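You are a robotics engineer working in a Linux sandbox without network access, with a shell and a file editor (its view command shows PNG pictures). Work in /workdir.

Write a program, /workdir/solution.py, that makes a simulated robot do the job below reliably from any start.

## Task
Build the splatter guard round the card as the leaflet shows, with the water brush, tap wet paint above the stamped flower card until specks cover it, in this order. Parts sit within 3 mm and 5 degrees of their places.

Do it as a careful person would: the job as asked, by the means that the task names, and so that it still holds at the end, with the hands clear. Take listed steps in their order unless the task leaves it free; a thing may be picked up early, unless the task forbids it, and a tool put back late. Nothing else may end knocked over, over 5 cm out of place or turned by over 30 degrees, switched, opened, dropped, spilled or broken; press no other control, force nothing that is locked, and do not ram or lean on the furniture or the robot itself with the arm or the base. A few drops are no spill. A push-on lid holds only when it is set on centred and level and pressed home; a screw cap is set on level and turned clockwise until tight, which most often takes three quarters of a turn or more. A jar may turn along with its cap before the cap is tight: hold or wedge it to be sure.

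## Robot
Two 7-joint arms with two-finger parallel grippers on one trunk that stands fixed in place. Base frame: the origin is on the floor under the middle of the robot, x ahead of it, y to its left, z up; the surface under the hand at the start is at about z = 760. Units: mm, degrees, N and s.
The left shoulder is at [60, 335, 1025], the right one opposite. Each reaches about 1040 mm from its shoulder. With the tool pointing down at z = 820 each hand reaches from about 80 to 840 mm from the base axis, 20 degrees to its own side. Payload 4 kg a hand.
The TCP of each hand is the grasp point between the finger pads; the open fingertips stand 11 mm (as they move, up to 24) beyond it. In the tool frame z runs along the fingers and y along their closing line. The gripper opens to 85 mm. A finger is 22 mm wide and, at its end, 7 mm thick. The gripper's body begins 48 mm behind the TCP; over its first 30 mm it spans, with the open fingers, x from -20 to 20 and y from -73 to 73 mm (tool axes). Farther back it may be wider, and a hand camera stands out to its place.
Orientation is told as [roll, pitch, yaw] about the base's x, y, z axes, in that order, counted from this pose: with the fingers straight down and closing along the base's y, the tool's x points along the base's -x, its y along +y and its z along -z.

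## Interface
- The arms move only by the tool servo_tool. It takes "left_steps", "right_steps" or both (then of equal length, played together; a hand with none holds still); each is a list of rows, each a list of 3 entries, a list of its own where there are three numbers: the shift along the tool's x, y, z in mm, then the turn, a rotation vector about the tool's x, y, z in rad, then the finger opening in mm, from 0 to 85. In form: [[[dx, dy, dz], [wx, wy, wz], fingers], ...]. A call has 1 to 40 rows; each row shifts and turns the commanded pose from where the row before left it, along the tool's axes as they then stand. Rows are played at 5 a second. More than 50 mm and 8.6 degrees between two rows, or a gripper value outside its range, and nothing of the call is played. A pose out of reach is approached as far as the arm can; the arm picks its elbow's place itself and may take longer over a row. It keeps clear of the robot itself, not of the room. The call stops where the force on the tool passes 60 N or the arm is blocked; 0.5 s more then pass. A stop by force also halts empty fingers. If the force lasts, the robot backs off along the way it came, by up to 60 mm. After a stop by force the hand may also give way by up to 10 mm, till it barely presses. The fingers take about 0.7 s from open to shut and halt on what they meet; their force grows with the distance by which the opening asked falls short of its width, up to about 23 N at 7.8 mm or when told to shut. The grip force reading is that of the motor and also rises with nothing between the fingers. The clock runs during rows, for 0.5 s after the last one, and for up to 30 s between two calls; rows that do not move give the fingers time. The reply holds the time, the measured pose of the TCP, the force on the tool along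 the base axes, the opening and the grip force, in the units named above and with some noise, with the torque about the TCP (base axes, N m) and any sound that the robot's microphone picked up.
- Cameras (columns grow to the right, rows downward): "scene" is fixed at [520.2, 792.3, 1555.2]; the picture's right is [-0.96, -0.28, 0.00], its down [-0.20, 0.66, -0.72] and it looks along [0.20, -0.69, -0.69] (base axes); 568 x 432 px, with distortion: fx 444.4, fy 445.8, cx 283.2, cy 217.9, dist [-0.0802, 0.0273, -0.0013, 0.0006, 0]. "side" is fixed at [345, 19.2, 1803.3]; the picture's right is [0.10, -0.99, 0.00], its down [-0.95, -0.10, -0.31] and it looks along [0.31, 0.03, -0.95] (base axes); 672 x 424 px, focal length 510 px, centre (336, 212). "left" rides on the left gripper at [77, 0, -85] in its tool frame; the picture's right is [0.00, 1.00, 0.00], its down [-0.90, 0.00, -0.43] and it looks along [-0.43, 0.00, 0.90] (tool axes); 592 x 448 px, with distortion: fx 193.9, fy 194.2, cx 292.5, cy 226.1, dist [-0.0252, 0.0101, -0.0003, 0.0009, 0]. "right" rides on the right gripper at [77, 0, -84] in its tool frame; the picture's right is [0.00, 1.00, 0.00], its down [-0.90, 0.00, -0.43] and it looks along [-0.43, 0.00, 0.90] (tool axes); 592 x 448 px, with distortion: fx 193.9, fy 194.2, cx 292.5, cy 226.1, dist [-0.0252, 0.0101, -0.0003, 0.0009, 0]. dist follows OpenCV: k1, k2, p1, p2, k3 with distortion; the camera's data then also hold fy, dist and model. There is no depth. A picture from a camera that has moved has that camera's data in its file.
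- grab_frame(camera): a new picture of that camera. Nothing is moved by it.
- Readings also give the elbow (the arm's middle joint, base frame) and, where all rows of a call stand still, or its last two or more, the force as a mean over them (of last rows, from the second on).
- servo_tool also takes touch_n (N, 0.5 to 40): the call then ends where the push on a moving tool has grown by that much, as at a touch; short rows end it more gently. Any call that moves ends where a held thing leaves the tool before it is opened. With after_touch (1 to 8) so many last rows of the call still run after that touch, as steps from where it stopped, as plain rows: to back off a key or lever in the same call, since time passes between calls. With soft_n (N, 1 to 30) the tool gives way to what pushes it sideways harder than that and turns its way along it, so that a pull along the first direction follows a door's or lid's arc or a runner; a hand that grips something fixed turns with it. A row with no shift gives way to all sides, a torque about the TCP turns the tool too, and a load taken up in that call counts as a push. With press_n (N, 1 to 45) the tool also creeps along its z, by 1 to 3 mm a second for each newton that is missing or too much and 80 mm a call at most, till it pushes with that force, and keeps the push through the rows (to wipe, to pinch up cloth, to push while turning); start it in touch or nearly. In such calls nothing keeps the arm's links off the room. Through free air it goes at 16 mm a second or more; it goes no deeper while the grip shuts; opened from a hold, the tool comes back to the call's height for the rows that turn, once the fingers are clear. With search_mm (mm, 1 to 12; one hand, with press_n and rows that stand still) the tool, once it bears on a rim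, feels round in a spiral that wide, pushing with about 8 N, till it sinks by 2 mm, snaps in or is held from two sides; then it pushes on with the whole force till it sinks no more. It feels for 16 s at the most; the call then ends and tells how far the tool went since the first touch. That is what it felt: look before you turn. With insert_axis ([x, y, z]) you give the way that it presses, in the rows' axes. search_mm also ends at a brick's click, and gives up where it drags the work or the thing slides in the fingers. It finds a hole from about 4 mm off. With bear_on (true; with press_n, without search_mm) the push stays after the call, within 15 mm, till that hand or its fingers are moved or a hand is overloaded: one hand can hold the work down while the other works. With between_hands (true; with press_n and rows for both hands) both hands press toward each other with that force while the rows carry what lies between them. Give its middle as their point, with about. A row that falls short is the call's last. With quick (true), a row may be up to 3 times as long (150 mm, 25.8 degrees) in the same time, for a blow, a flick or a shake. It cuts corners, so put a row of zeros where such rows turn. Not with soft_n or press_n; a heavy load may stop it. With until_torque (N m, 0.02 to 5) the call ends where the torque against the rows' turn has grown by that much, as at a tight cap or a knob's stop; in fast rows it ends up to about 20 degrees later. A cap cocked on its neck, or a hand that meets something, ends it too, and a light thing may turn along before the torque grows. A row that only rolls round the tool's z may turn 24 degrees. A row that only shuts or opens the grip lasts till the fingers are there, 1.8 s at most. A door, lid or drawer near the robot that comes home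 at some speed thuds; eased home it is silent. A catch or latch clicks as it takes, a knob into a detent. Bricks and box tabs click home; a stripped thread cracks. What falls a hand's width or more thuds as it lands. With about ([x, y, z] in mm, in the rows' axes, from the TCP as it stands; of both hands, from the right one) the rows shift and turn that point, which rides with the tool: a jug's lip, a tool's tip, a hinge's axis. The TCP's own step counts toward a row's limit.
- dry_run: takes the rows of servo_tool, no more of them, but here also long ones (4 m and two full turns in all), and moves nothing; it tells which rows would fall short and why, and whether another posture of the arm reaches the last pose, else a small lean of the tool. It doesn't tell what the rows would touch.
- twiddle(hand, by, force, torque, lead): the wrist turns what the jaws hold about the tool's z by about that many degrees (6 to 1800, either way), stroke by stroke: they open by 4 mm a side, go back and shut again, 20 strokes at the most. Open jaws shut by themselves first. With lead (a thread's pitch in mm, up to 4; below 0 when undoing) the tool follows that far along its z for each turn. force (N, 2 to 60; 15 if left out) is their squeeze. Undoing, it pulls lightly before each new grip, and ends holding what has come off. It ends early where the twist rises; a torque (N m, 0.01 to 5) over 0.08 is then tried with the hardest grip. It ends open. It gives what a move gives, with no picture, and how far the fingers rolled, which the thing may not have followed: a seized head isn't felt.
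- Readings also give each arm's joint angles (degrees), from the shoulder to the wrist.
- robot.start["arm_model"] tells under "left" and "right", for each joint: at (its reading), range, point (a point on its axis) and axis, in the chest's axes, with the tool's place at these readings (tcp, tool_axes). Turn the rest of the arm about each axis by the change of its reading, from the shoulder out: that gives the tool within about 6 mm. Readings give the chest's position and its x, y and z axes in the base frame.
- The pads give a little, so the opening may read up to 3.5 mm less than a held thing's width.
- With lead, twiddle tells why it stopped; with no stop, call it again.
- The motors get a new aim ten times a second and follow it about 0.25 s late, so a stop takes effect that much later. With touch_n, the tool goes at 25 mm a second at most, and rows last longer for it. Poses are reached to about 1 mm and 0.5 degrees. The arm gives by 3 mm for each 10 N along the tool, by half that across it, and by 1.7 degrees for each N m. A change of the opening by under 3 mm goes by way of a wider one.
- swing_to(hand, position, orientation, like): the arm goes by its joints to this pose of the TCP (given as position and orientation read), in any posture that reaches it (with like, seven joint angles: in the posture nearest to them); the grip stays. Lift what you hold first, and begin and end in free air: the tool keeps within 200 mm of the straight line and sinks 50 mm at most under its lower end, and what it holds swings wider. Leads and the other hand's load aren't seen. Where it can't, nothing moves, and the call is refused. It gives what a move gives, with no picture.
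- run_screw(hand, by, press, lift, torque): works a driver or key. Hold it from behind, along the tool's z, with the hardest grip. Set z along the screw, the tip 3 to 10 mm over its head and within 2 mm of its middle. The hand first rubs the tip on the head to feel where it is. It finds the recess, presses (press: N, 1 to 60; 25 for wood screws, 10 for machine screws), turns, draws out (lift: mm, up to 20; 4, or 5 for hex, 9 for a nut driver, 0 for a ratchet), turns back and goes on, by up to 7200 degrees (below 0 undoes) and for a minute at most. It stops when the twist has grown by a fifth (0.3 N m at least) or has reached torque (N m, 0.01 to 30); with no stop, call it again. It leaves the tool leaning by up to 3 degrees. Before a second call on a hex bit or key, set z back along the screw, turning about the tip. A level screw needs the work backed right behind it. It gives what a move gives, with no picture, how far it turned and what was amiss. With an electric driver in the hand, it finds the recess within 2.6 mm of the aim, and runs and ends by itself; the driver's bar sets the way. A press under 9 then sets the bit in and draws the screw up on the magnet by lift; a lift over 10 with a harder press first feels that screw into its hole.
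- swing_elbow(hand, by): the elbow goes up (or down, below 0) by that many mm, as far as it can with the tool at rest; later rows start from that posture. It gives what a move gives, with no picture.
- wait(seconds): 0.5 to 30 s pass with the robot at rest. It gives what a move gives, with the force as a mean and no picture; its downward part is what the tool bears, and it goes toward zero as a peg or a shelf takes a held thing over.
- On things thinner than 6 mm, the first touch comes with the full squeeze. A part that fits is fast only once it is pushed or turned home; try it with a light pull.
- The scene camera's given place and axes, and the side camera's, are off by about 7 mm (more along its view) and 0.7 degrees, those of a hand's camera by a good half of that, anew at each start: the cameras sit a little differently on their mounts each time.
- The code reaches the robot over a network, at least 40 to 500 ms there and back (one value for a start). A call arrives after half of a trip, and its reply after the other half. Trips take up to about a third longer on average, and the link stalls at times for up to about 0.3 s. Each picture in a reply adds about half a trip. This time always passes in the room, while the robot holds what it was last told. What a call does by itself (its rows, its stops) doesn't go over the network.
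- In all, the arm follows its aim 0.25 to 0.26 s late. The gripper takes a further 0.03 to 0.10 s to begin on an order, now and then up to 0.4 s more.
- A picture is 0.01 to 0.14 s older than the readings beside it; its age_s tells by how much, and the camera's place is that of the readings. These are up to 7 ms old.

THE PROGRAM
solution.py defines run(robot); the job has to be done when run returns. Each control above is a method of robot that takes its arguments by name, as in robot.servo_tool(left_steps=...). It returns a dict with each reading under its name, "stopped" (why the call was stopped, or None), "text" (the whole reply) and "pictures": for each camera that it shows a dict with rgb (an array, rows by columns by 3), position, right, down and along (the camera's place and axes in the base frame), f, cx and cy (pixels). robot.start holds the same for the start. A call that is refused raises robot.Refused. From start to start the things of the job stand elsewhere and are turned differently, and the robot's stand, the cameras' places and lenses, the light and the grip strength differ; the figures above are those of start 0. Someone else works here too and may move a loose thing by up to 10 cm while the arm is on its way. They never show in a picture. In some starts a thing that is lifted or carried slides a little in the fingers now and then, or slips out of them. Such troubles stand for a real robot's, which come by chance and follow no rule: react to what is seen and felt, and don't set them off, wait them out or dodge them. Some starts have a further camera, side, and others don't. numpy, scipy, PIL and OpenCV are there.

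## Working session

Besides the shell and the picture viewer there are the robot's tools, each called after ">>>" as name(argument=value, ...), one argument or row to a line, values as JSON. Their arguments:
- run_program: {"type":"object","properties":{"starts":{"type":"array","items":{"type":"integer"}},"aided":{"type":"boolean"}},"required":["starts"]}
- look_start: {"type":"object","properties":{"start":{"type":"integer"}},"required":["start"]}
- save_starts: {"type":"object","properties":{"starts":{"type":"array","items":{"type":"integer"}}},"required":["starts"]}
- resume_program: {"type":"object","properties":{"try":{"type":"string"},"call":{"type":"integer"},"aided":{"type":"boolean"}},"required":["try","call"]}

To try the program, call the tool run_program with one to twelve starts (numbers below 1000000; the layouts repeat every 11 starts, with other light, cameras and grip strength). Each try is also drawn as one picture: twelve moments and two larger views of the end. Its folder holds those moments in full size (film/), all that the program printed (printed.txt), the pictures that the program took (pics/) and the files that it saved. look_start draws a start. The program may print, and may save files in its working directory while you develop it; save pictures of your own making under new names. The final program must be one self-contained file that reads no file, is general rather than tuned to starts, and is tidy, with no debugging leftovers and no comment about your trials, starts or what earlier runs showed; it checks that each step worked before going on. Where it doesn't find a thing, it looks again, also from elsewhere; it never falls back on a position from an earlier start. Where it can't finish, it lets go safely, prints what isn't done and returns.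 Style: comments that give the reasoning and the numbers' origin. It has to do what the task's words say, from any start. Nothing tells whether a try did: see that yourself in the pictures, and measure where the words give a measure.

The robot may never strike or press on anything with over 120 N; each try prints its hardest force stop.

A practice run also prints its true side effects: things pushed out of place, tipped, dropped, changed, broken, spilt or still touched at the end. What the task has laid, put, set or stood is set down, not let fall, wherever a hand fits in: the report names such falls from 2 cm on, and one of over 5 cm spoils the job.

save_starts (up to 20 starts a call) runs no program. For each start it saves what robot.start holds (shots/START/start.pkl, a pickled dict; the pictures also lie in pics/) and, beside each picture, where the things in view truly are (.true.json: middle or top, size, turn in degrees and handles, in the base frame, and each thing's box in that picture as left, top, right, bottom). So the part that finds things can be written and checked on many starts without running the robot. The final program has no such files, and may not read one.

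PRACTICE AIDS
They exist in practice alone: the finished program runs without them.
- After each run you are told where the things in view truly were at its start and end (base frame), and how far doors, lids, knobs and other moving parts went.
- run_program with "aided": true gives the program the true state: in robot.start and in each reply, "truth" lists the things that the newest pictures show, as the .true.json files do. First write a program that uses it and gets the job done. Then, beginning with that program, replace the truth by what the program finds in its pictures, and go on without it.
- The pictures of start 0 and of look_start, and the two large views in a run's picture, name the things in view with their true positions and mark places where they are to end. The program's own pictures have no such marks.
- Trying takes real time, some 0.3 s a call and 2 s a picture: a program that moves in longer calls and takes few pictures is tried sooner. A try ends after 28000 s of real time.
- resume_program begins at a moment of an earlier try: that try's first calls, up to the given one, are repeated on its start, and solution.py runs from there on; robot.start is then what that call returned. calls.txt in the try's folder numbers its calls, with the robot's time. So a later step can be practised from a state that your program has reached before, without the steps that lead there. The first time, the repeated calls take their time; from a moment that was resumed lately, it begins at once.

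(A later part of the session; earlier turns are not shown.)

```bash
cd /workdir; cat src/30_shape.py src/40_parts.py
```

```text
# ---------------------------------------------------------------- shapes and their fit to pictures

PLAIN, OUTLINE, DARK = range(3)     # an edge shows anyhow; only as an outline; as the lip of a dark gap


class Shape:
    """A thing as solid boxes (for clearance and hiding) and points along its edges (for fitting)."""

    def __init__(self, name, colour, spacing):
        self.name, self.colour, self.spacing = name, colour, spacing
        self.boxes = np.zeros((0, 2, 3))
        self.cores = np.zeros((0, 2, 3))        # boxes that lie wholly inside it
        self.edges = np.zeros((0, 13))          # point, direction, normals of the two faces, kind

    def skin(self):
        return skin(self.boxes)

    def line(self, a, b, face, other, kind=PLAIN):
        """For a DARK edge, `face` is the lit face and `other` looks into the gap."""
        a, b = np.array(a, float), np.array(b, float)
        n = max(2, int(np.linalg.norm(b - a) / self.spacing + 0.43))
        rows = [np.r_[a + f * (b - a), unit(b - a), face, other, kind] for f in (np.arange(n) + 0.7) / (n + 0.4)]
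        self.edges = np.vstack([self.edges, rows])
        return self

    def solid(self, low, high, inset=(0.05, 0.05, 0.05)):
        low, high = np.minimum(low, high), np.maximum(low, high)
        self.boxes = np.concatenate([self.boxes, [[low, high]]])
        self.cores = np.concatenate([self.cores, [[low + inset, high - inset]]])
        return self

    def prism(self, corners, z0, z1, axes=np.eye(3), kind=PLAIN):
        """The edges of a counter-clockwise polygon drawn out along the third of `axes`."""
        u, v, w = np.array(axes, float)
        ring = [x * u + y * v for x, y in corners]
        normals = [unit(np.cross(b - a, np.cross(u, v))) for a, b in zip(ring, ring[1:] + ring[:1])]
        for i, (a, b) in enumerate(zip(ring, ring[1:] + ring[:1])):
            self.line(a + z1 * w, b + z1 * w, w, normals[i], kind)
            self.line(a + z0 * w, b + z0 * w, -w, normals[i], kind)
            if np.cross(normals[i - 1], normals[i]) @ np.cross(u, v) > 0 and z1 - z0 > 2:
                self.line(a + z0 * w, a + z1 * w, normals[i - 1], normals[i], kind)
        return self

    def block(self, low, high):
        (x0, y0, z0), (x1, y1, z1) = low, high
        return self.solid(low, high).prism([(x0, y0), (x1, y0), (x1, y1), (x0, y1)], z0, z1)

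    def rim(self, centre, axis, radius, hole=False, n=12):
        axis = np.array(axis, float)
        u = np.roll(axis, 1)
        for a in np.arange(n) * 2 * np.pi / n:
            out = np.cos(a) * u + np.sin(a) * np.cross(axis, u)
            row = np.r_[centre + radius * out, np.cross(axis, out), axis, -out if hole else out, DARK if hole else PLAIN]
            self.edges = np.vstack([self.edges, row])
        return self

    def barrel(self, axis, start, end, radius, end_radius=None):
        """A round part on one of the shape's own axes."""
        end_radius = radius if end_radius is None else end_radius
        u, v = np.roll(axis, 1), np.roll(axis, 2)
        for a in np.arange(16) * np.pi / 8:
            left, out, right = (np.cos(b) * u + np.sin(b) * v for b in (a - np.pi / 16, a, a + np.pi / 16))
            self.line(start * axis + radius * out, end * axis + end_radius * out, left, right, OUTLINE)
        wide = max(radius, end_radius)
        inset = (wide - 0.68 * min(radius, end_radius)) * (u + v) + 0.05
        return self.solid(start * axis - wide * (u + v), end * axis + wide * (u + v), inset)

    def square_hole(self, x, y, z, half):
        for u in (X, Y, -X, -Y):
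            middle, along = np.array([x, y, z]) + half * u, half * np.cross(Z, u)
            self.line(middle - along, middle, Z, -u, DARK).line(middle, middle + along, Z, -u, DARK)
        return self


def skin(boxes, spacing=6.0):
    """Points all over the faces of some boxes."""
    points = []
    for low, high in boxes:
        lines = [np.linspace(a, b, int(np.ceil((b - a) / spacing)) + 1) for a, b in zip(low, high)]
        for k in range(3):
            face = [line[[0, -1]] if i == k else line for i, line in enumerate(lines)]
            points.append(np.stack(np.meshgrid(*face), -1).reshape(-1, 3))
    return np.unique(np.vstack(points).round(1), axis=0)


def edges_in_view(shape, T, picture, others=()):
    """The rows of shape.edges that the picture can show, and which of them are outline."""
    e = shape.edges
    origin = apply(inv(T), picture.place)
    toward = unit(origin - e[:, :3])
    first, second = (toward * e[:, 6:9]).sum(1), (toward * e[:, 9:12]).sum(1)
    outline = (first > 0) != (second > 0)
    # A crease beside a face seen almost edge-on melts into the outline next to it.
    crease = np.minimum(first, second) > 0.12
    keep = np.choose(e[:, 12].astype(int), [outline | crease, outline, first > 0.25])
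    keep[keep] = ~ray_hits(origin, e[keep, :3], shape.cores, 0.3)
    points = apply(T, e[:, :3])
    at = picture.project(points)
    keep &= (at > 3).all(1) & (at < np.array(picture.rgb.shape[1::-1]) - 4).all(1)
    for U, boxes in [*picture.hands, *others]:
        back = inv(U)
        keep[keep] = ~ray_hits(apply(back, picture.place), apply(back, points[keep]), boxes, 1.0)
    return e[keep], outline[keep] & (e[keep, 12] != DARK)


def find_edges(shape, T, picture, edges, outline, reach):
    """Search across each edge point, `reach` mm either way.

    Gives the offset found (pixels), its weight, and how the offset changes
    as the point moves (pixels per mm).
    """
    points = apply(T, edges[:, :3])
    at = picture.project(points)
    rates = np.stack([picture.project(points + d) - at for d in (X, Y, Z)], -1)
    dark = edges[:, 12] == DARK
    outward = (edges[:, 9:12] + edges[:, 6:9] * ~dark[:, None]) @ T[:3, :3].T
    along = np.einsum("nij,nj->ni", rates, edges[:, 3:6] @ T[:3, :3].T)
    across = unit(along)[:, ::-1] * [1, -1]
    across *= np.where(np.einsum("ni,nij,nj->n", across, rates, outward) < 0, -1, 1)[:, None]
    rate = np.einsum("ni,nij->nj", across, rates)
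    scale = np.linalg.norm(rate, axis=1)
    wide = np.maximum(reach * scale, 1.5)
    limit = np.ceil(min(wide.max(), 25)) + 2
    steps = np.arange(-limit, limit + 0.1, 0.5)
    line = at[:, None] + steps[:, None] * across[:, None]
    profile = sum(sample(picture.map("channels"), line + k * unit(along)[:, None], cv2.INTER_CUBIC) for k in (-1.2, 0, 1.2)) / 3
    slope = (profile[:, 2:] - profile[:, :-2]) / (profile[..., 0].mean(1)[:, None, None] + 25)
    strength = np.where(dark[:, None], np.maximum(-slope[..., 0], 0), np.linalg.norm(slope, axis=2))
    own = sample(picture.map(shape.colour), line)
    before, here, after = strength[:, 2:-4], strength[:, 3:-3], strength[:, 4:-2]
    inner, outer, steps = own[:, :-8], own[:, 8:], steps[4:-4]
    # An edge counts by its contrast, up to a point, and only with the thing's colour on its inner side.
    worth = ramp(here, 0.012, 0.05) * (0.6 + 0.4 * ramp(here, 0.05, 0.25)) * (here >= before) * (here > after) * inner
    choice = worth * (1 + outline[:, None] * (inner - outer)) * np.exp(-0.8 * (steps / wide[:, None]) ** 2)
    n, best = np.arange(len(at)), (choice * (np.abs(steps) <= wide[:, None])).argmax(1)
    a, b, c = before[n, best], here[n, best], after[n, best]
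    offset = steps[best] + np.clip(0.25 * (c - a) / np.maximum(2 * b - a - c, 1e-9), -0.5, 0.5)
    crowding = np.minimum(np.linalg.norm(along, axis=1) * shape.spacing / 2.5, 1)
    return offset, worth[n, best] * (np.abs(offset) <= wide + 0.5), rate, crowding


def fit(shape, T, pictures, freedom, reaches=(5, 3, 1.5, 1), others=(), axes=None):
    """Move the shape, or a rigid list of (shape, offset), from T onto its edges in the pictures.

    `freedom` holds how far T may be off: along three axes (mm) and about them
    (degrees); the base's axes unless others are given. Returns the pose and the
    share of the edge points in view that lie on an edge.
    """
    parts = shape if isinstance(shape, list) else [(shape, np.eye(4))]
    axes = np.eye(3) if axes is None else axes
    freedom = np.asarray(freedom, float)
    start, v = T, np.zeros(6)
    for reach in reaches:
        found = []
        for picture, (part, place) in itertools.product(pictures, parts):
            rest = [(T @ at, other.cores) for other, at in parts if at is not place]
            edges, outline = edges_in_view(part, T @ place, picture, [*others, *rest])
            if len(edges) > 5:
                offset, worth, rate, crowding = find_edges(part, T @ place, picture, edges, outline, reach)
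                lever = np.radians(np.cross(apply(place, edges[:, :3]) @ T[:3, :3].T, rate))
                found.append(np.column_stack([offset, worth, crowding, rate @ axes, lever @ axes]))
        if not found:
            return start, 0.0
        found = np.vstack(found)
        offset, worth, crowding, J = found[:, 0], found[:, 1], found[:, 2], found[:, 3:] * freedom
        wide = np.maximum(reach * np.linalg.norm(found[:, 3:6], axis=1), 1.5)
        step = np.zeros(6)
        for tight in (1.0, 0.6, 0.4, 0.3, 0.3):
            weight = 2 * worth * crowding / (1 + ((offset - J @ step) / (tight * wide)) ** 2) ** 2
            step = np.linalg.solve(J.T @ (J * weight[:, None]) + np.eye(6), J.T @ (weight * offset) - v)
        v += step
        move = nudge(np.r_[axes @ (v * freedom)[:3], axes @ (v * freedom)[3:]])
        T = pose(start[:3, 3] + move[:3, 3], move[:3, :3] @ start[:3, :3])
    on_edge = ramp(worth, 0.05, 0.4) * ramp(np.abs(offset - J @ step), 1.3, 0.7)
    return T, float(on_edge @ crowding / max(crowding.sum(), 12))


# ---------------------------------------------------------------- the things, as measured

BOARD_TOP = TABLE + 9
SPAN = 80.0              # from the rail's middle to each post


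def post_shape():
    """28 square and 60 tall, a 3.6 groove down each side, a square tenon below, a pin on top."""
    s, half, lip = Shape("post", "wood", 4), 14, 1.8
    for u, v in ((X, Y), (Y, -X), (-X, -Y), (-Y, X)):
        s.solid(lip * (u + v) - 30 * Z, half * (u + v) + 29.4 * Z)
        s.line(half * (u + v) - 30 * Z, half * (u + v) + 28 * Z, u, v)
        for a, b in ((u, v), (v, u)):
            s.line(half * a + lip * b - 30 * Z, half * a + lip * b + 28 * Z, a, -b, DARK)
            for z, up, out, gap in ((-30, -Z, half, lip), (29.6, Z, 13.7, 2.2)):      # the top edges are chamfered
                s.line(out * a + gap * b + z * Z, out * (a + b) + z * Z, up, a)
                s.line(6 * a + gap * b + z * Z, half * a + gap * b + z * Z, up, -b, DARK)
    return s.solid((-5, -5, -30), (5, 5, 30)).block((-4.9, -4.9, -40), (4.9, 4.9, -30)).barrel(Z, 30, 39, 4).barrel(Z, 39, 43, 4, 3)


def board_shape():
    """The parts board: two post holders, slotted blocks for three panels, two cradles for the rod."""
    s = Shape("board", "wood", 7).block((-115, -115, -9), (115, 115, 0))
    for side in (1, -1):
        s.block((70 * side - 16, -34, 0), (70 * side + 16, -2, 12)).rim([70 * side, -18, 12], Z, 5.4, hole=True)
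        s.solid((60 * side - 4, -111, 0), (60 * side + 4, -90, 18), (1, 1, 5))
        for y in (100, 62, 24):
            s.solid((45 * side - 10, y - 9, 0), (45 * side + 10, y + 9, 14))
    return s


def long_panel_shape():
    """208 by 73; at +x a tongue that passes over the rail, near -x the notch for the rod."""
    outline = [(-104, -36.5), (96, -36.5), (96, -21.5), (104, -21.5), (104, 36.5),
               (-64.2, 36.5), (-64.2, 18), (-75.2, 18), (-75.2, 36.5), (-104, 36.5)]
    s = Shape("long panel", "any", 5).prism(outline, -1.5, 1.5, (X, Z, Y))
    return s.solid((-104, -1.5, -36.5), (96, 1.5, 18)).solid((-64, -1.5, -21.5), (104, 1.5, 36.5)).solid((-104, -1.5, 17), (-75, 1.5, 36.5))


# The rail's frame is the guard's: on its top face, x away from the card, y along it.
RAIL = Shape("rail", "teal", 5).block((-14, -97, -14), (14, 97, 0)).square_hole(0, SPAN, 0, 5.1).square_hole(0, -SPAN, 0, 5.1)
POST = post_shape()
SHORT = Shape("short panel", "any", 4).block((-74.5, -1.5, -29.5), (74.5, 1.5, 29.5))
LONG = long_panel_shape()
BRACE = Shape("brace", "wood", 5).block((-97, -12, -5), (97, 12, 5))
for end, face in itertools.product((SPAN, -SPAN), (Z, -Z)):
    BRACE.rim(end * X + 5 * face, face, 4.25, hole=True)
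ROD = Shape("rod", "any", 5).barrel(X, -92, 92, 5).barrel(X, 92, 104, 9).barrel(X, -104, -92, 9)
for end in (X, -X):
    ROD.rim(103.5 * end, end, 8.5).rim(92 * end, -end, 8.5)
BRUSH = Shape("brush", "any", 4).barrel(X, -52, 62, 6.5).barrel(X, 62, 80, 6.5, 5).barrel(X, 80, 95, 5, 2).rim(-52 * X, -X, 5.5)
BOARD = board_shape()
CARD = Shape("card", "any", 6).block((-108, -44.5, -0.4), (108, 44.5, 0))
PALETTE = Shape("palette", "any", 5).block((-85.5, -40.5, -16), (85.5, 40.5, 0))
JAR = Shape("jar", "any", 5).rim([0, 0, 82], Z, 29.6, n=36).solid((-35, -20, 0), (35, 20, 82)).solid((-20, -35, 0), (20, 35, 82)).solid((-29, -29, 0), (29, 29, 82))
# The leaflet stands just behind the rail and leans back by 17 degrees.
LEAFLET = Shape("leaflet", "any", 5).solid((0, -135, 0), (1, 295, 292))
BEHIND_RAIL = shift(23, 0, -14) @ turn(Y, 17)

# Where the leaflet has the parts, in the rail's frame.
PLACES = {
    "left post": shift(0, SPAN, 30),
    "right post": shift(0, -SPAN, 30),
    "back": level(0, 0, 29.5, 90),
    "left side": shift(-110.3, SPAN, 22.5),
    "right side": shift(-110.3, -SPAN, 22.5),
    "top": level(0, 0, 65, 90),
    "bar": level(-180, 0, 45.5, 90),
}
```

```bash
cd /workdir; cat src/50_arms.py src/55_grasps.py
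```

```text
# ---------------------------------------------------------------- moving the arms

HOLD = None                 # in a list of waypoints: a row that stands still
REST = [HOLD, HOLD]         # lets the arm come to rest, so that its reading fits the next picture
OTHER = {"left": "right", "right": "left"}
UPPER_ARM, FOREARM = 421.0, 314.0       # from the arm model


def middle_twist(hand, T):
    """The twist that has the last joint mid-range: the forearm's heading, elbow a little outward."""
    return heading(T[:3, 3] - WRIST * T[:3, 2] - SHOULDER[hand]) + (-20 if hand == "left" else 20)


def strain(hand, T):
    """How awkward a tool pose is for the arm: about 0 if easy, over 1 near a joint's end."""
    wrist = T[:3, 3] - WRIST * T[:3, 2] - SHOULDER[hand]
    d = np.linalg.norm(wrist)
    if not 270 < d < 728 or wrist[0] < 60:
        return 100.0
    along = (UPPER_ARM ** 2 - FOREARM ** 2 + d ** 2) / (2 * d)
    w = wrist / d
    up = unit(Z - w * w[2])
    swing = np.radians([-50, -25, 0, 25, 50])[:, None]
    elbow = along * w + np.sqrt(UPPER_ARM ** 2 - along ** 2) * (np.cos(swing) * up + np.sin(swing) * np.cross(w, up))
    bend = np.degrees(np.arccos(np.clip(unit(wrist - elbow) @ T[:3, 2], -1, 1))).min()     # joint 6 ends at 117
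    twist = abs(wrap(lean_and_twist(T)[1] - middle_twist(hand, T)))                           # joint 7 at 175
    ends = np.array([(d - 620) / 95, (400 - d) / 105, (bend - 70) / 40, (twist - 50) / 105])
    return float(np.maximum(ends, 0).max() ** 3)


class Arms:
    """Turns lists of waypoints into servo rows. A waypoint is a pose, a finger opening or HOLD."""

    def __init__(self, robot):
        self.robot, self.last = robot, robot.start
        self.eyes = {hand: Eye() for hand in OTHER}
        self.aim = {hand: self.measured(hand) for hand in OTHER}
        self.order = {hand: min(85.0, self.opening(hand)) for hand in OTHER}
        self.twist = {hand: self.unwound(hand, self.aim[hand]) for hand in OTHER}

    def measured(self, hand):
        axes = Rotation.from_euler("xyz", self.last[hand + "_orientation"], degrees=True).as_matrix()
        return pose(self.last[hand + "_position"], axes @ np.diag([-1.0, 1.0, -1.0]))

    def opening(self, hand):
        return max(float(self.last[hand + "_gripper_width"]), 0.0)

    def force(self, hand):
        return np.array(self.last[hand + "_force"], float)

    @staticmethod
    def unwound(hand, T):
        middle = middle_twist(hand, T)
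        return middle + wrap(lean_and_twist(T)[1] - middle)

    def path(self, hand, way, step=45.0, swing=8.0):
        """Pose, twist and opening along the waypoints, at most `step` mm and `swing` degrees apart."""
        path = [(self.aim[hand], self.twist[hand], self.order[hand])]
        for goal in way:
            T, twist, opening = path[-1]
            if np.ndim(goal) == 0:
                path.append((T, twist, opening if goal is HOLD else float(goal)))
                continue
            (lean, now), (new_lean, new) = lean_and_twist(T), lean_and_twist(goal)
            now = twist + wrap(now - twist)
            by = wrap(new - now) if abs(wrap(new - now)) < 12 else self.unwound(hand, goal) - now
            n = int(np.ceil(max(apart(T, goal)[0] / step, np.hypot(np.linalg.norm(new_lean - lean), by) / swing, 1)))
            while True:
                shares = np.arange(1, n + 1) / n
                poses = [leaning(T[:3, 3] + f * (goal - T)[:3, 3], lean + f * (new_lean - lean), now + f * by) for f in shares]
                if max(apart(a, b)[1] for a, b in zip([T] + poses, poses)) <= swing + 0.3:
                    break
                n += 1
            path += [(U, now + f * by, opening) for U, f in zip(poses, shares)]
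        return path

    @staticmethod
    def rows(path):
        steps = [as_nudge(inv(a[0]) @ b[0]) for a, b in zip(path, path[1:])]
        return [[s[:3].tolist(), np.radians(s[3:]).tolist(), end[2]] for s, end in zip(steps, path[1:])]

    def reaches(self, hand, way):
        """Ask the robot whether it can follow the waypoints."""
        rows = self.rows(self.path(hand, way, 150, 25))[:40]
        try:
            return "fall short" not in self.robot.dry_run(**{hand + "_steps": rows})["text"]
        except self.robot.Refused:
            return True

    def go_both(self, ways, step=45.0, swing=8.0, **options):
        """Play the hands' waypoints together; returns why they were stopped, or None."""
        plans = {}
        for hand, way in ways.items():
            path = self.path(hand, way, step, swing)
            plans[hand] = self.rows(path)
            self.aim[hand], self.twist[hand], self.order[hand] = path[-1]
        count = max(map(len, plans.values()))
        for hand, rows in plans.items():
            rows += [[[0, 0, 0], [0, 0, 0], self.order[hand]]] * (count - len(rows))
        for first in range(0, count, 40):
            self.last = self.robot.servo_tool(**{h + "_steps": rows[first:first + 40] for h, rows in plans.items()}, **options)
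            if self.last["stopped"]:
                break
        if self.last["stopped"] or "out of reach" in self.last["text"]:
            for hand in plans:
                self.resync(hand)
        elif not options:
            # Each move ends some 0.7 mm off at random, and the sum of the rows drifts: follow the mean.
            for hand in plans:
                if len(ways[hand]) > 1 and ways[hand][-1] is HOLD and np.linalg.norm(self.force(hand)) < 2.5:
                    self.aim[hand] = self.aim[hand] @ nudge(0.35 * as_nudge(inv(self.aim[hand]) @ self.measured(hand)))
        return self.last["stopped"]

    def go(self, hand, *way, **options):
        return self.go_both({hand: way}, **options)

    def resync(self, hand):
        """Count the next steps from where the tool is, not from where it was sent."""
        self.aim[hand] = self.measured(hand)
        twist = self.twist[hand] + wrap(lean_and_twist(self.aim[hand])[1] - self.twist[hand])
        self.twist[hand] = twist if abs(twist - self.twist[hand]) < 20 else self.unwound(hand, self.aim[hand])
        return self.aim[hand]

    def step(self, hand, by, *after, **options):
        return self.go(hand, shift(*by) @ self.aim[hand], *after, **options)

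    def touch(self, hand, by, newtons, speed=6.0):
        """Move until something pushes back; a stop comes 0.25 s late, so the speed sets the overshoot."""
        start = self.aim[hand]
        stopped = self.step(hand, by, step=speed / 5, touch_n=newtons)
        if stopped:     # the robot leaves its aim on the line, as far along as the tool got
            self.aim[hand] = shift(*(unit(by) * (unit(by) @ (self.measured(hand) - start)[:3, 3]))) @ start
        return stopped is not None

    def look(self, hand):
        data = self.robot.grab_frame(camera=hand)["pictures"][hand]
        hands = [(self.measured(hand), finger_boxes(self.opening(hand))),
                 (self.measured(OTHER[hand]), hand_boxes(self.opening(OTHER[hand]), 4))]
        return Picture(data, self.eyes[hand], self.opening(hand), hands, self.measured(hand) @ CAMERA)


def viewing(target, distance, tilt=0.0, toward=0.0, twist=0.0):
    """The tool pose with this lean and twist whose camera looks at the target from that far."""
    T = tool((0, 0, 0), tilt, toward, twist)
    return shift(*(target - apply(T @ CAMERA, [0, 0, distance]))) @ T


def gap(T, boxes, points):
    """The least distance from the points to boxes that stand at pose T; below 0 where one is inside."""
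    local = apply(inv(T), points)
    local = local[((local > boxes[:, 0].min(0) - 40) & (local < boxes[:, 1].max(0) + 40)).all(1)].astype(np.float32)
    least = 40.0
    for low, high in boxes.astype(np.float32):
        out = np.maximum(low - local, local - high)
        out = out[(out[:, 0] < least) & (out[:, 1] < least) & (out[:, 2] < least)]
        if len(out):
            least = min(least, (np.linalg.norm(np.maximum(out, 0), axis=1) + np.minimum(out.max(1), 0)).min())
    return float(least)


def lowest(T, boxes):
    return float((T[2, 3] + np.minimum(boxes[:, 0] * T[2, :3], boxes[:, 1] * T[2, :3]).sum(1)).min())


# ---------------------------------------------------------------- ways to hold each part

# T is the tool's pose in the thing's frame. `twin` is a turn that leaves the
# thing looking the same; T is `twin` times `plain`, and `plain` is how the
# hand sits once the thing's frame has been renamed by that turn.
Grasp = collections.namedtuple("Grasp", "T width opening cost plain twin final")


def grasps(twins, holds):
    """All variants of the holds (place, along, closing, width, cost, may it set the part in)."""
    plains = [(jaws(place, along, side * closing), *rest) for place, along, closing, *rest in holds for side in (1, -1)]
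    return [Grasp(twin @ T, width, min(width + 16, 85), cost, T, twin, final) for T, width, cost, final in plains for twin in twins]


def slant(degrees, toward=X):
    return np.sin(np.radians(degrees)) * toward - np.cos(np.radians(degrees)) * Z


def tips_at(place, along, width):
    return np.array(place, float) - fingertip(width) * along


def post_holds():
    for tilt, height in itertools.product((0, 20, 32, 45, 60, 75, 90, 110, 130), (12, -12)):
        yield height * Z - 4 * slant(tilt), slant(tilt), Y, 28, abs(tilt - 32) / 90 + 0.3 * (height < 0), tilt <= 60


def panel_holds(width, places, short):
    half = width / 2
    for x, tilt, depth in itertools.product(places, (-45, -30, -15, 0, 15, 25, 35, 45), (26, 18)):
        # By the faces, with the lowest corner of the pads that far under the top edge.
        tips = (x, 0, half - depth + 11 * abs(np.sin(np.radians(tilt))))
        cost = abs(tilt) / 150 + abs(x) / 300 + (26 - depth) / 30
        yield tips_at(tips, slant(tilt), 3), slant(tilt), Y, 3, cost, not short
    for x, face in itertools.product(places, (Y, -Y)):
        # By the long edges: with the very tips from the table, or well within the pads.
        yield tips_at((x, 0, 0), face, width), face, Z, width, 1.0, False
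        yield tips_at(x * X + 12 * face, face, width), face, Z, width, abs(x) / 200, short and x == 0


def brace_holds():
    for x, tilt in itertools.product((-70, -45, 0, 45, 70), (-30, -15, 0, 15, 30)):
        corner, cost = 11 * abs(np.sin(np.radians(tilt))), abs(tilt) / 60 + abs(x) / 200
        yield tips_at((x, 0, corner - 3.5), slant(tilt), 24), slant(tilt), Y, 24, cost, False
        along = turn(X, -90)[:3, :3] @ slant(tilt)
        yield tips_at((x, corner - 10, 0), along, 10), along, Z, 10, cost, False
    # Only a slanted hand reaches the pins. It holds the brace level across two opposite edges.
    along = unit([0, -10, -24])
    yield tips_at(13 * along, along, 26), along, unit([0, -24, 10]), 26, 0, True


def round_holds(places, width, depth):
    for x, tilt in itertools.product(places, (-40, -20, 0, 20, 40)):
        tips = (x, 0, 11 * abs(np.sin(np.radians(tilt))) - depth)
        yield tips_at(tips, slant(tilt), width), slant(tilt), Y, width, abs(tilt) / 80 + abs(x) / 200, abs(x) < 10


FLIPS = [np.eye(4), turn(X, 180), turn(Y, 180), turn(Z, 180)]
ROLLS = [turn(X, a) for a in range(0, 360, 20)]
GRASPS = {
    POST: grasps([turn(Z, a) for a in range(0, 360, 90)], post_holds()),
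    SHORT: grasps(FLIPS, panel_holds(59, (-50, 0, 50), True)),
    LONG: grasps(FLIPS[:1], panel_holds(73, (-40, 10, 40, 70), False)),
    BRACE: grasps(FLIPS, brace_holds()),
    ROD: grasps(ROLLS, round_holds((-35, 0, 35, 70), 10, 10)),
    BRUSH: grasps(ROLLS, round_holds((-25, 5, 55), 13, 5)),
}
```

```bash
cd /workdir; cat src/60_bench.py
```

```text
# ---------------------------------------------------------------- handling things

class Thing:
    """A shape at pose T: in the base frame, or in the tool frame of the hand that holds it."""

    def __init__(self, shape, T):
        self.shape, self.T = shape, T
        self.hand = self.grasp = None


@functools.lru_cache(maxsize=None)
def hand_skin(opening):
    return skin(hand_boxes(opening), 11.0)


def meeting(left, right, spot):
    """Cost and pose of a thing at which the two hands can both have their grasp on it."""
    if min(gap(left.T @ shift(z=-a), hand_boxes(left.opening), apply(right.T @ shift(z=-b), hand_skin(right.opening)))
           for a, b in ((0, 0), (35, 0), (0, 35))) < 10:
        return np.inf, None
    # The hands point at each other across the robot's middle, and both a little ahead or down.
    own = jaws((0, 0, 0), left.T[:3, 2] + right.T[:3, 2] + 0.01 * left.T[:3, 0], right.T[:3, 2] - left.T[:3, 2])
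    best = np.inf, None
    for pitch, roll, ahead in itertools.product((0, 30, 60), (-25, 0, 25), (0, 70)):
        H = shift(*spot) @ shift(ahead) @ turn(X, roll) @ jaws((0, 0, 0), slant(pitch), Y) @ inv(own)
        cost = strain("left", H @ left.T) + strain("right", H @ right.T) + ahead / 700
        cost += sum(10 * max((H @ g.T)[2, 2] + 0.2, 0) for g in (left, right))     # no hand from below
        best = min(best, (cost, H), key=first)
    return best


def first(items):
    return items[0]


class Bench(Arms):
    """The arms among the things on the table."""

    def __init__(self, robot):
        super().__init__(robot)
        self.things = []
        self.rail = self.board = None

    def add(self, shape, T):
        self.things.append(Thing(shape, T))
        return self.things[-1]

    def where(self, thing):
        return self.measured(thing.hand) @ thing.T if thing.hand else thing.T

    def load(self, hand):
        return next((thing for thing in self.things if thing.hand == hand), None)

    def floor(self, place):
        if self.board and np.abs(apply(inv(self.board.T), place)[:2]).max() < 115:
            return BOARD_TOP
        x, y, _ = apply(inv(self.home), place)
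        return MAT if x > -304 and y > -234 else TABLE

    def screens(self, *but):
        """What may hide a thing from a camera."""
        return [(self.where(t), t.shape.cores) for t in self.things if t not in but and t.shape is not LEAFLET]

    # ------------------------------------------------------------ keeping clear

    def obstacles(self, hand, *but, other_hand=True):
        clouds = [apply(self.where(t), t.shape.skin) for t in self.things
                  if t not in but and (t.hand is None or t.hand != hand and other_hand)]
        if other_hand:
            clouds.append(apply(self.aim[OTHER[hand]], hand_skin(round(self.opening(OTHER[hand])))))
        return np.vstack(clouds)

    def room(self, T, opening, points, load=None):
        bodies = [(T, hand_boxes(opening))] + ([(T @ load.T, load.shape.boxes)] if load else [])
        return min(min(gap(U, boxes, points), lowest(U, boxes) - self.floor(U[:3, 3])) for U, boxes in bodies)

    def route(self, hand, goal):
        """The lowest way to the goal that stays 15 clear of everything, or as clear as its ends are."""
        start, points, load = self.aim[hand], self.obstacles(hand), self.load(hand)
        opening = self.opening(hand) if load else self.order[hand]
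        ends = [(T[:3, 3], self.room(T, opening, points, load)) for T in (start, goal)]
        best = -np.inf, None
        for up, back in ((None, 0), (0, 0), (30, 0), (60, 0), (30, 80), (100, 0), (100, 80), (60, 160), (150, 0), (150, 160)):
            way = [goal]
            if up is not None:
                top, near = max(start[2, 3], goal[2, 3]) + up, max(start[0, 3], goal[0, 3]) - back
                way = [shift(min(near - T[0, 3], 0), 0, top - T[2, 3]) @ T for T in (start, goal)] + way
            spare = np.inf
            for T, _, _ in self.path(hand, way, 25, 8)[1:]:
                need = min([15] + [room - 1 + 0.1 * np.linalg.norm(T[:3, 3] - at) for at, room in ends])
                spare = min(spare, self.room(T, opening, points, load) - need, 3 - min(strain(hand, T), 10))
                if spare <= best[0]:
                    break
            best = max(best, (spare, way), key=first)
            if spare >= 0:
                break
        if best[0] < -12:
            raise Trouble(f"the {hand} hand has no clear way")
        return best[1]

    def move(self, hand, *way, **options):
        """A move that nothing should stop."""
        stopped = self.go(hand, *way, **options)
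        self.check_hold(hand)
        if stopped:
            raise Trouble(f"the {hand} hand was stopped: {stopped}")

    def travel(self, hand, goal, opening=None):
        self.move(hand, *self.route(hand, goal), *([] if opening is None else [opening]), *REST)

    def settle(self, hand, goal, tolerance=0.7):
        """Each move ends a little off, so repeat it until the fingers stand evenly round the goal."""
        for _ in range(4):
            off = np.abs(apply(inv(goal), self.measured(hand)[:3, 3]))
            if off[1] < tolerance and off.max() < 2 * tolerance:
                break
            self.move(hand, goal, *REST)

    def check_hold(self, hand):
        thing = self.load(hand)
        if thing and self.order[hand] < thing.grasp.width and self.opening(hand) < max(thing.grasp.width - 6, 0.7):
            thing.T, thing.hand = self.where(thing), None
            raise Trouble(f"the {thing.shape.name} left the {hand} hand")

    # ------------------------------------------------------------ choosing grasps

    def fitness(self, hand, T, grasp, points, lift):
        """The cost of standing at T with this grasp, coming in along the fingers and going up; inf if it can't."""
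        if T[2, 2] > 0.05 or lowest(T, hand_boxes(grasp.width)) < self.floor(T[:3, 3]) + 0.5:
            return np.inf
        cost = max(strain(hand, T), strain(hand, shift(z=lift) @ T))
        if cost > 1.3:
            return np.inf
        boxes = hand_boxes(grasp.opening, 3)
        room = min(gap(T @ shift(z=-back), boxes, points) for back in (0, 25, 55))
        return cost + grasp.cost + max(8 - room, 0) / 5 if room > 1 else np.inf

    def pick_cost(self, hand, thing, grasp, points):
        """Where other things stand close, the fingers go in less wide open."""
        best = np.inf, grasp
        for play, extra in ((7, 0.8), (11, 0.3), (16, 0)):
            grasp = grasp._replace(opening=min(grasp.width + play, 85))
            cost = self.fitness(hand, thing.T @ grasp.T, grasp, points, 60) + extra
            if cost >= best[0]:
                break
            best = cost, grasp
        return best

    def spot(self):
        """Where things change hands: low over the free table in front of the mat."""
        return np.array([500.0, self.home[1, 3] - 170, 900.0])

    def plan(self, thing, ends):
        """The cheapest chain of (hand, grasp) that leaves the thing in the left hand.

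        `ends` gives the cost of each grasp for what is to be done next.
        """
        def cheapest(costs, n):
            return sorted((c for c in costs if c[0] < np.inf), key=first)[:n]

        every = GRASPS[thing.shape]
        final = {id(g.plain): ends(g) if g.final else np.inf for g in {id(g.plain): g for g in every}.values()}
        starts = {hand: [] for hand in OTHER}
        if thing.hand:
            starts[thing.hand] = [(0.0, thing.grasp._replace(T=inv(thing.T), twin=np.eye(4)))]
        else:
            points = self.obstacles("left", thing, other_hand=False)
            points = points[points[:, 2] > self.floor(thing.T[:3, 3]) + 0.5]
            starts = {hand: cheapest([self.pick_cost(hand, thing, g, points) for g in every], 40) for hand in OTHER}
        finals = cheapest([(final[id(g.plain)], g) for g in every], 18)
        chains = [(cost + final[id(g.plain)], [("left", g)]) for cost, g in starts["left"]]
        if not any(cost < 2 for cost, _ in chains):
            chains += [(a + b + 1.5 + meeting(last, g, self.spot())[0], [("right", g), ("left", last)])
                       for a, g in starts["right"][:16] for b, last in finals]
        if not cheapest(chains, 1):
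            for a, g in starts["left"][:4]:
                for b, between in cheapest([(m.cost + meeting(g, m, self.spot())[0], m) for m in every], 6):
                    chains += [(a + b + c + meeting(last, between, self.spot())[0],
                                [("left", g), ("right", between), ("left", last)]) for c, last in finals]
        if not cheapest(chains, 1) or cheapest(chains, 1)[0][0] > 50:
            raise Trouble(f"no hand can get at the {thing.shape.name}")
        return cheapest(chains, 1)[0][1][bool(thing.hand):]

    # ------------------------------------------------------------ taking hold

    def refit(self, thing, pictures, freedom, reaches=(5, 3, 1.5, 1)):
        T, score = fit(thing.shape, self.where(thing), pictures, freedom, reaches, self.screens(thing))
        log("  refit", thing.shape.name, brief(T), "moved", as_nudge(inv(self.where(thing)) @ T), "score", score)
        if score > 0.4:
            thing.T = inv(self.measured(thing.hand)) @ T if thing.hand else T
        return score > 0.4

    def take(self, hand, thing, grasp):
        """Close the hand round a thing that lies still or is held out by the other hand."""
        giver = thing.hand
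        self.travel(hand, self.where(thing) @ grasp.T @ shift(z=-55), grasp.opening)
        self.refit(thing, [self.look(h) for h in (hand, giver) if h], (3, 3, 3, 2, 2, 2) if giver else (3, 3, 0.3, 0.2, 0.2, 3))
        T = self.where(thing) @ grasp.T
        self.move(hand, T @ shift(z=-40), T, *REST, step=12)
        self.settle(hand, T)
        stood = self.measured(hand)
        self.move(hand, 0, 0)
        if not grasp.width - 4.5 < self.opening(hand) < grasp.width + 3:
            self.move(hand, grasp.opening, T @ shift(z=-55), step=12)
            raise Trouble(f"the fingers missed the {thing.shape.name}")
        # The pads centre and square the thing; along them it stays as it stood.
        thing.T = nudge(as_nudge(inv(stood) @ T) * [1, 0, 1, 0, 1, 0]) @ inv(grasp.plain)
        thing.hand, thing.grasp = hand, grasp
        if giver:
            self.move(giver, self.opening(giver) + 16, HOLD, self.aim[giver] @ shift(z=-70), step=15)

    def fetch(self, thing, ends):
        """Get the thing into the left hand, by way of the right one if need be."""
        for hand, grasp in self.plan(thing, ends):
            log("take", hand, thing.shape.name, brief(grasp.plain), grasp.width)
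            if thing.hand:
                held = thing.grasp._replace(T=inv(thing.T))
                H = meeting(*((grasp, held) if hand == "left" else (held, grasp)), self.spot())[1]
                if H is None:
                    raise Trouble(f"the {thing.shape.name} sits badly in the hand")
                self.park(hand)
                self.travel(thing.hand, H @ held.T)
                self.take(hand, thing, grasp)
            else:
                self.park(OTHER[hand])
                self.take(hand, thing, grasp)
                self.move(hand, shift(z=20) @ self.aim[hand], step=6)

    def park(self, hand):
        """Out of the other hand's way, on the hand's own side."""
        side = 1 if hand == "left" else -1
        if side * self.aim[hand][1, 3] < 380:
            self.travel(hand, tool((480, 430 * side, 1000), 10, 0, self.twist[hand].clip(-90, 90)))
```

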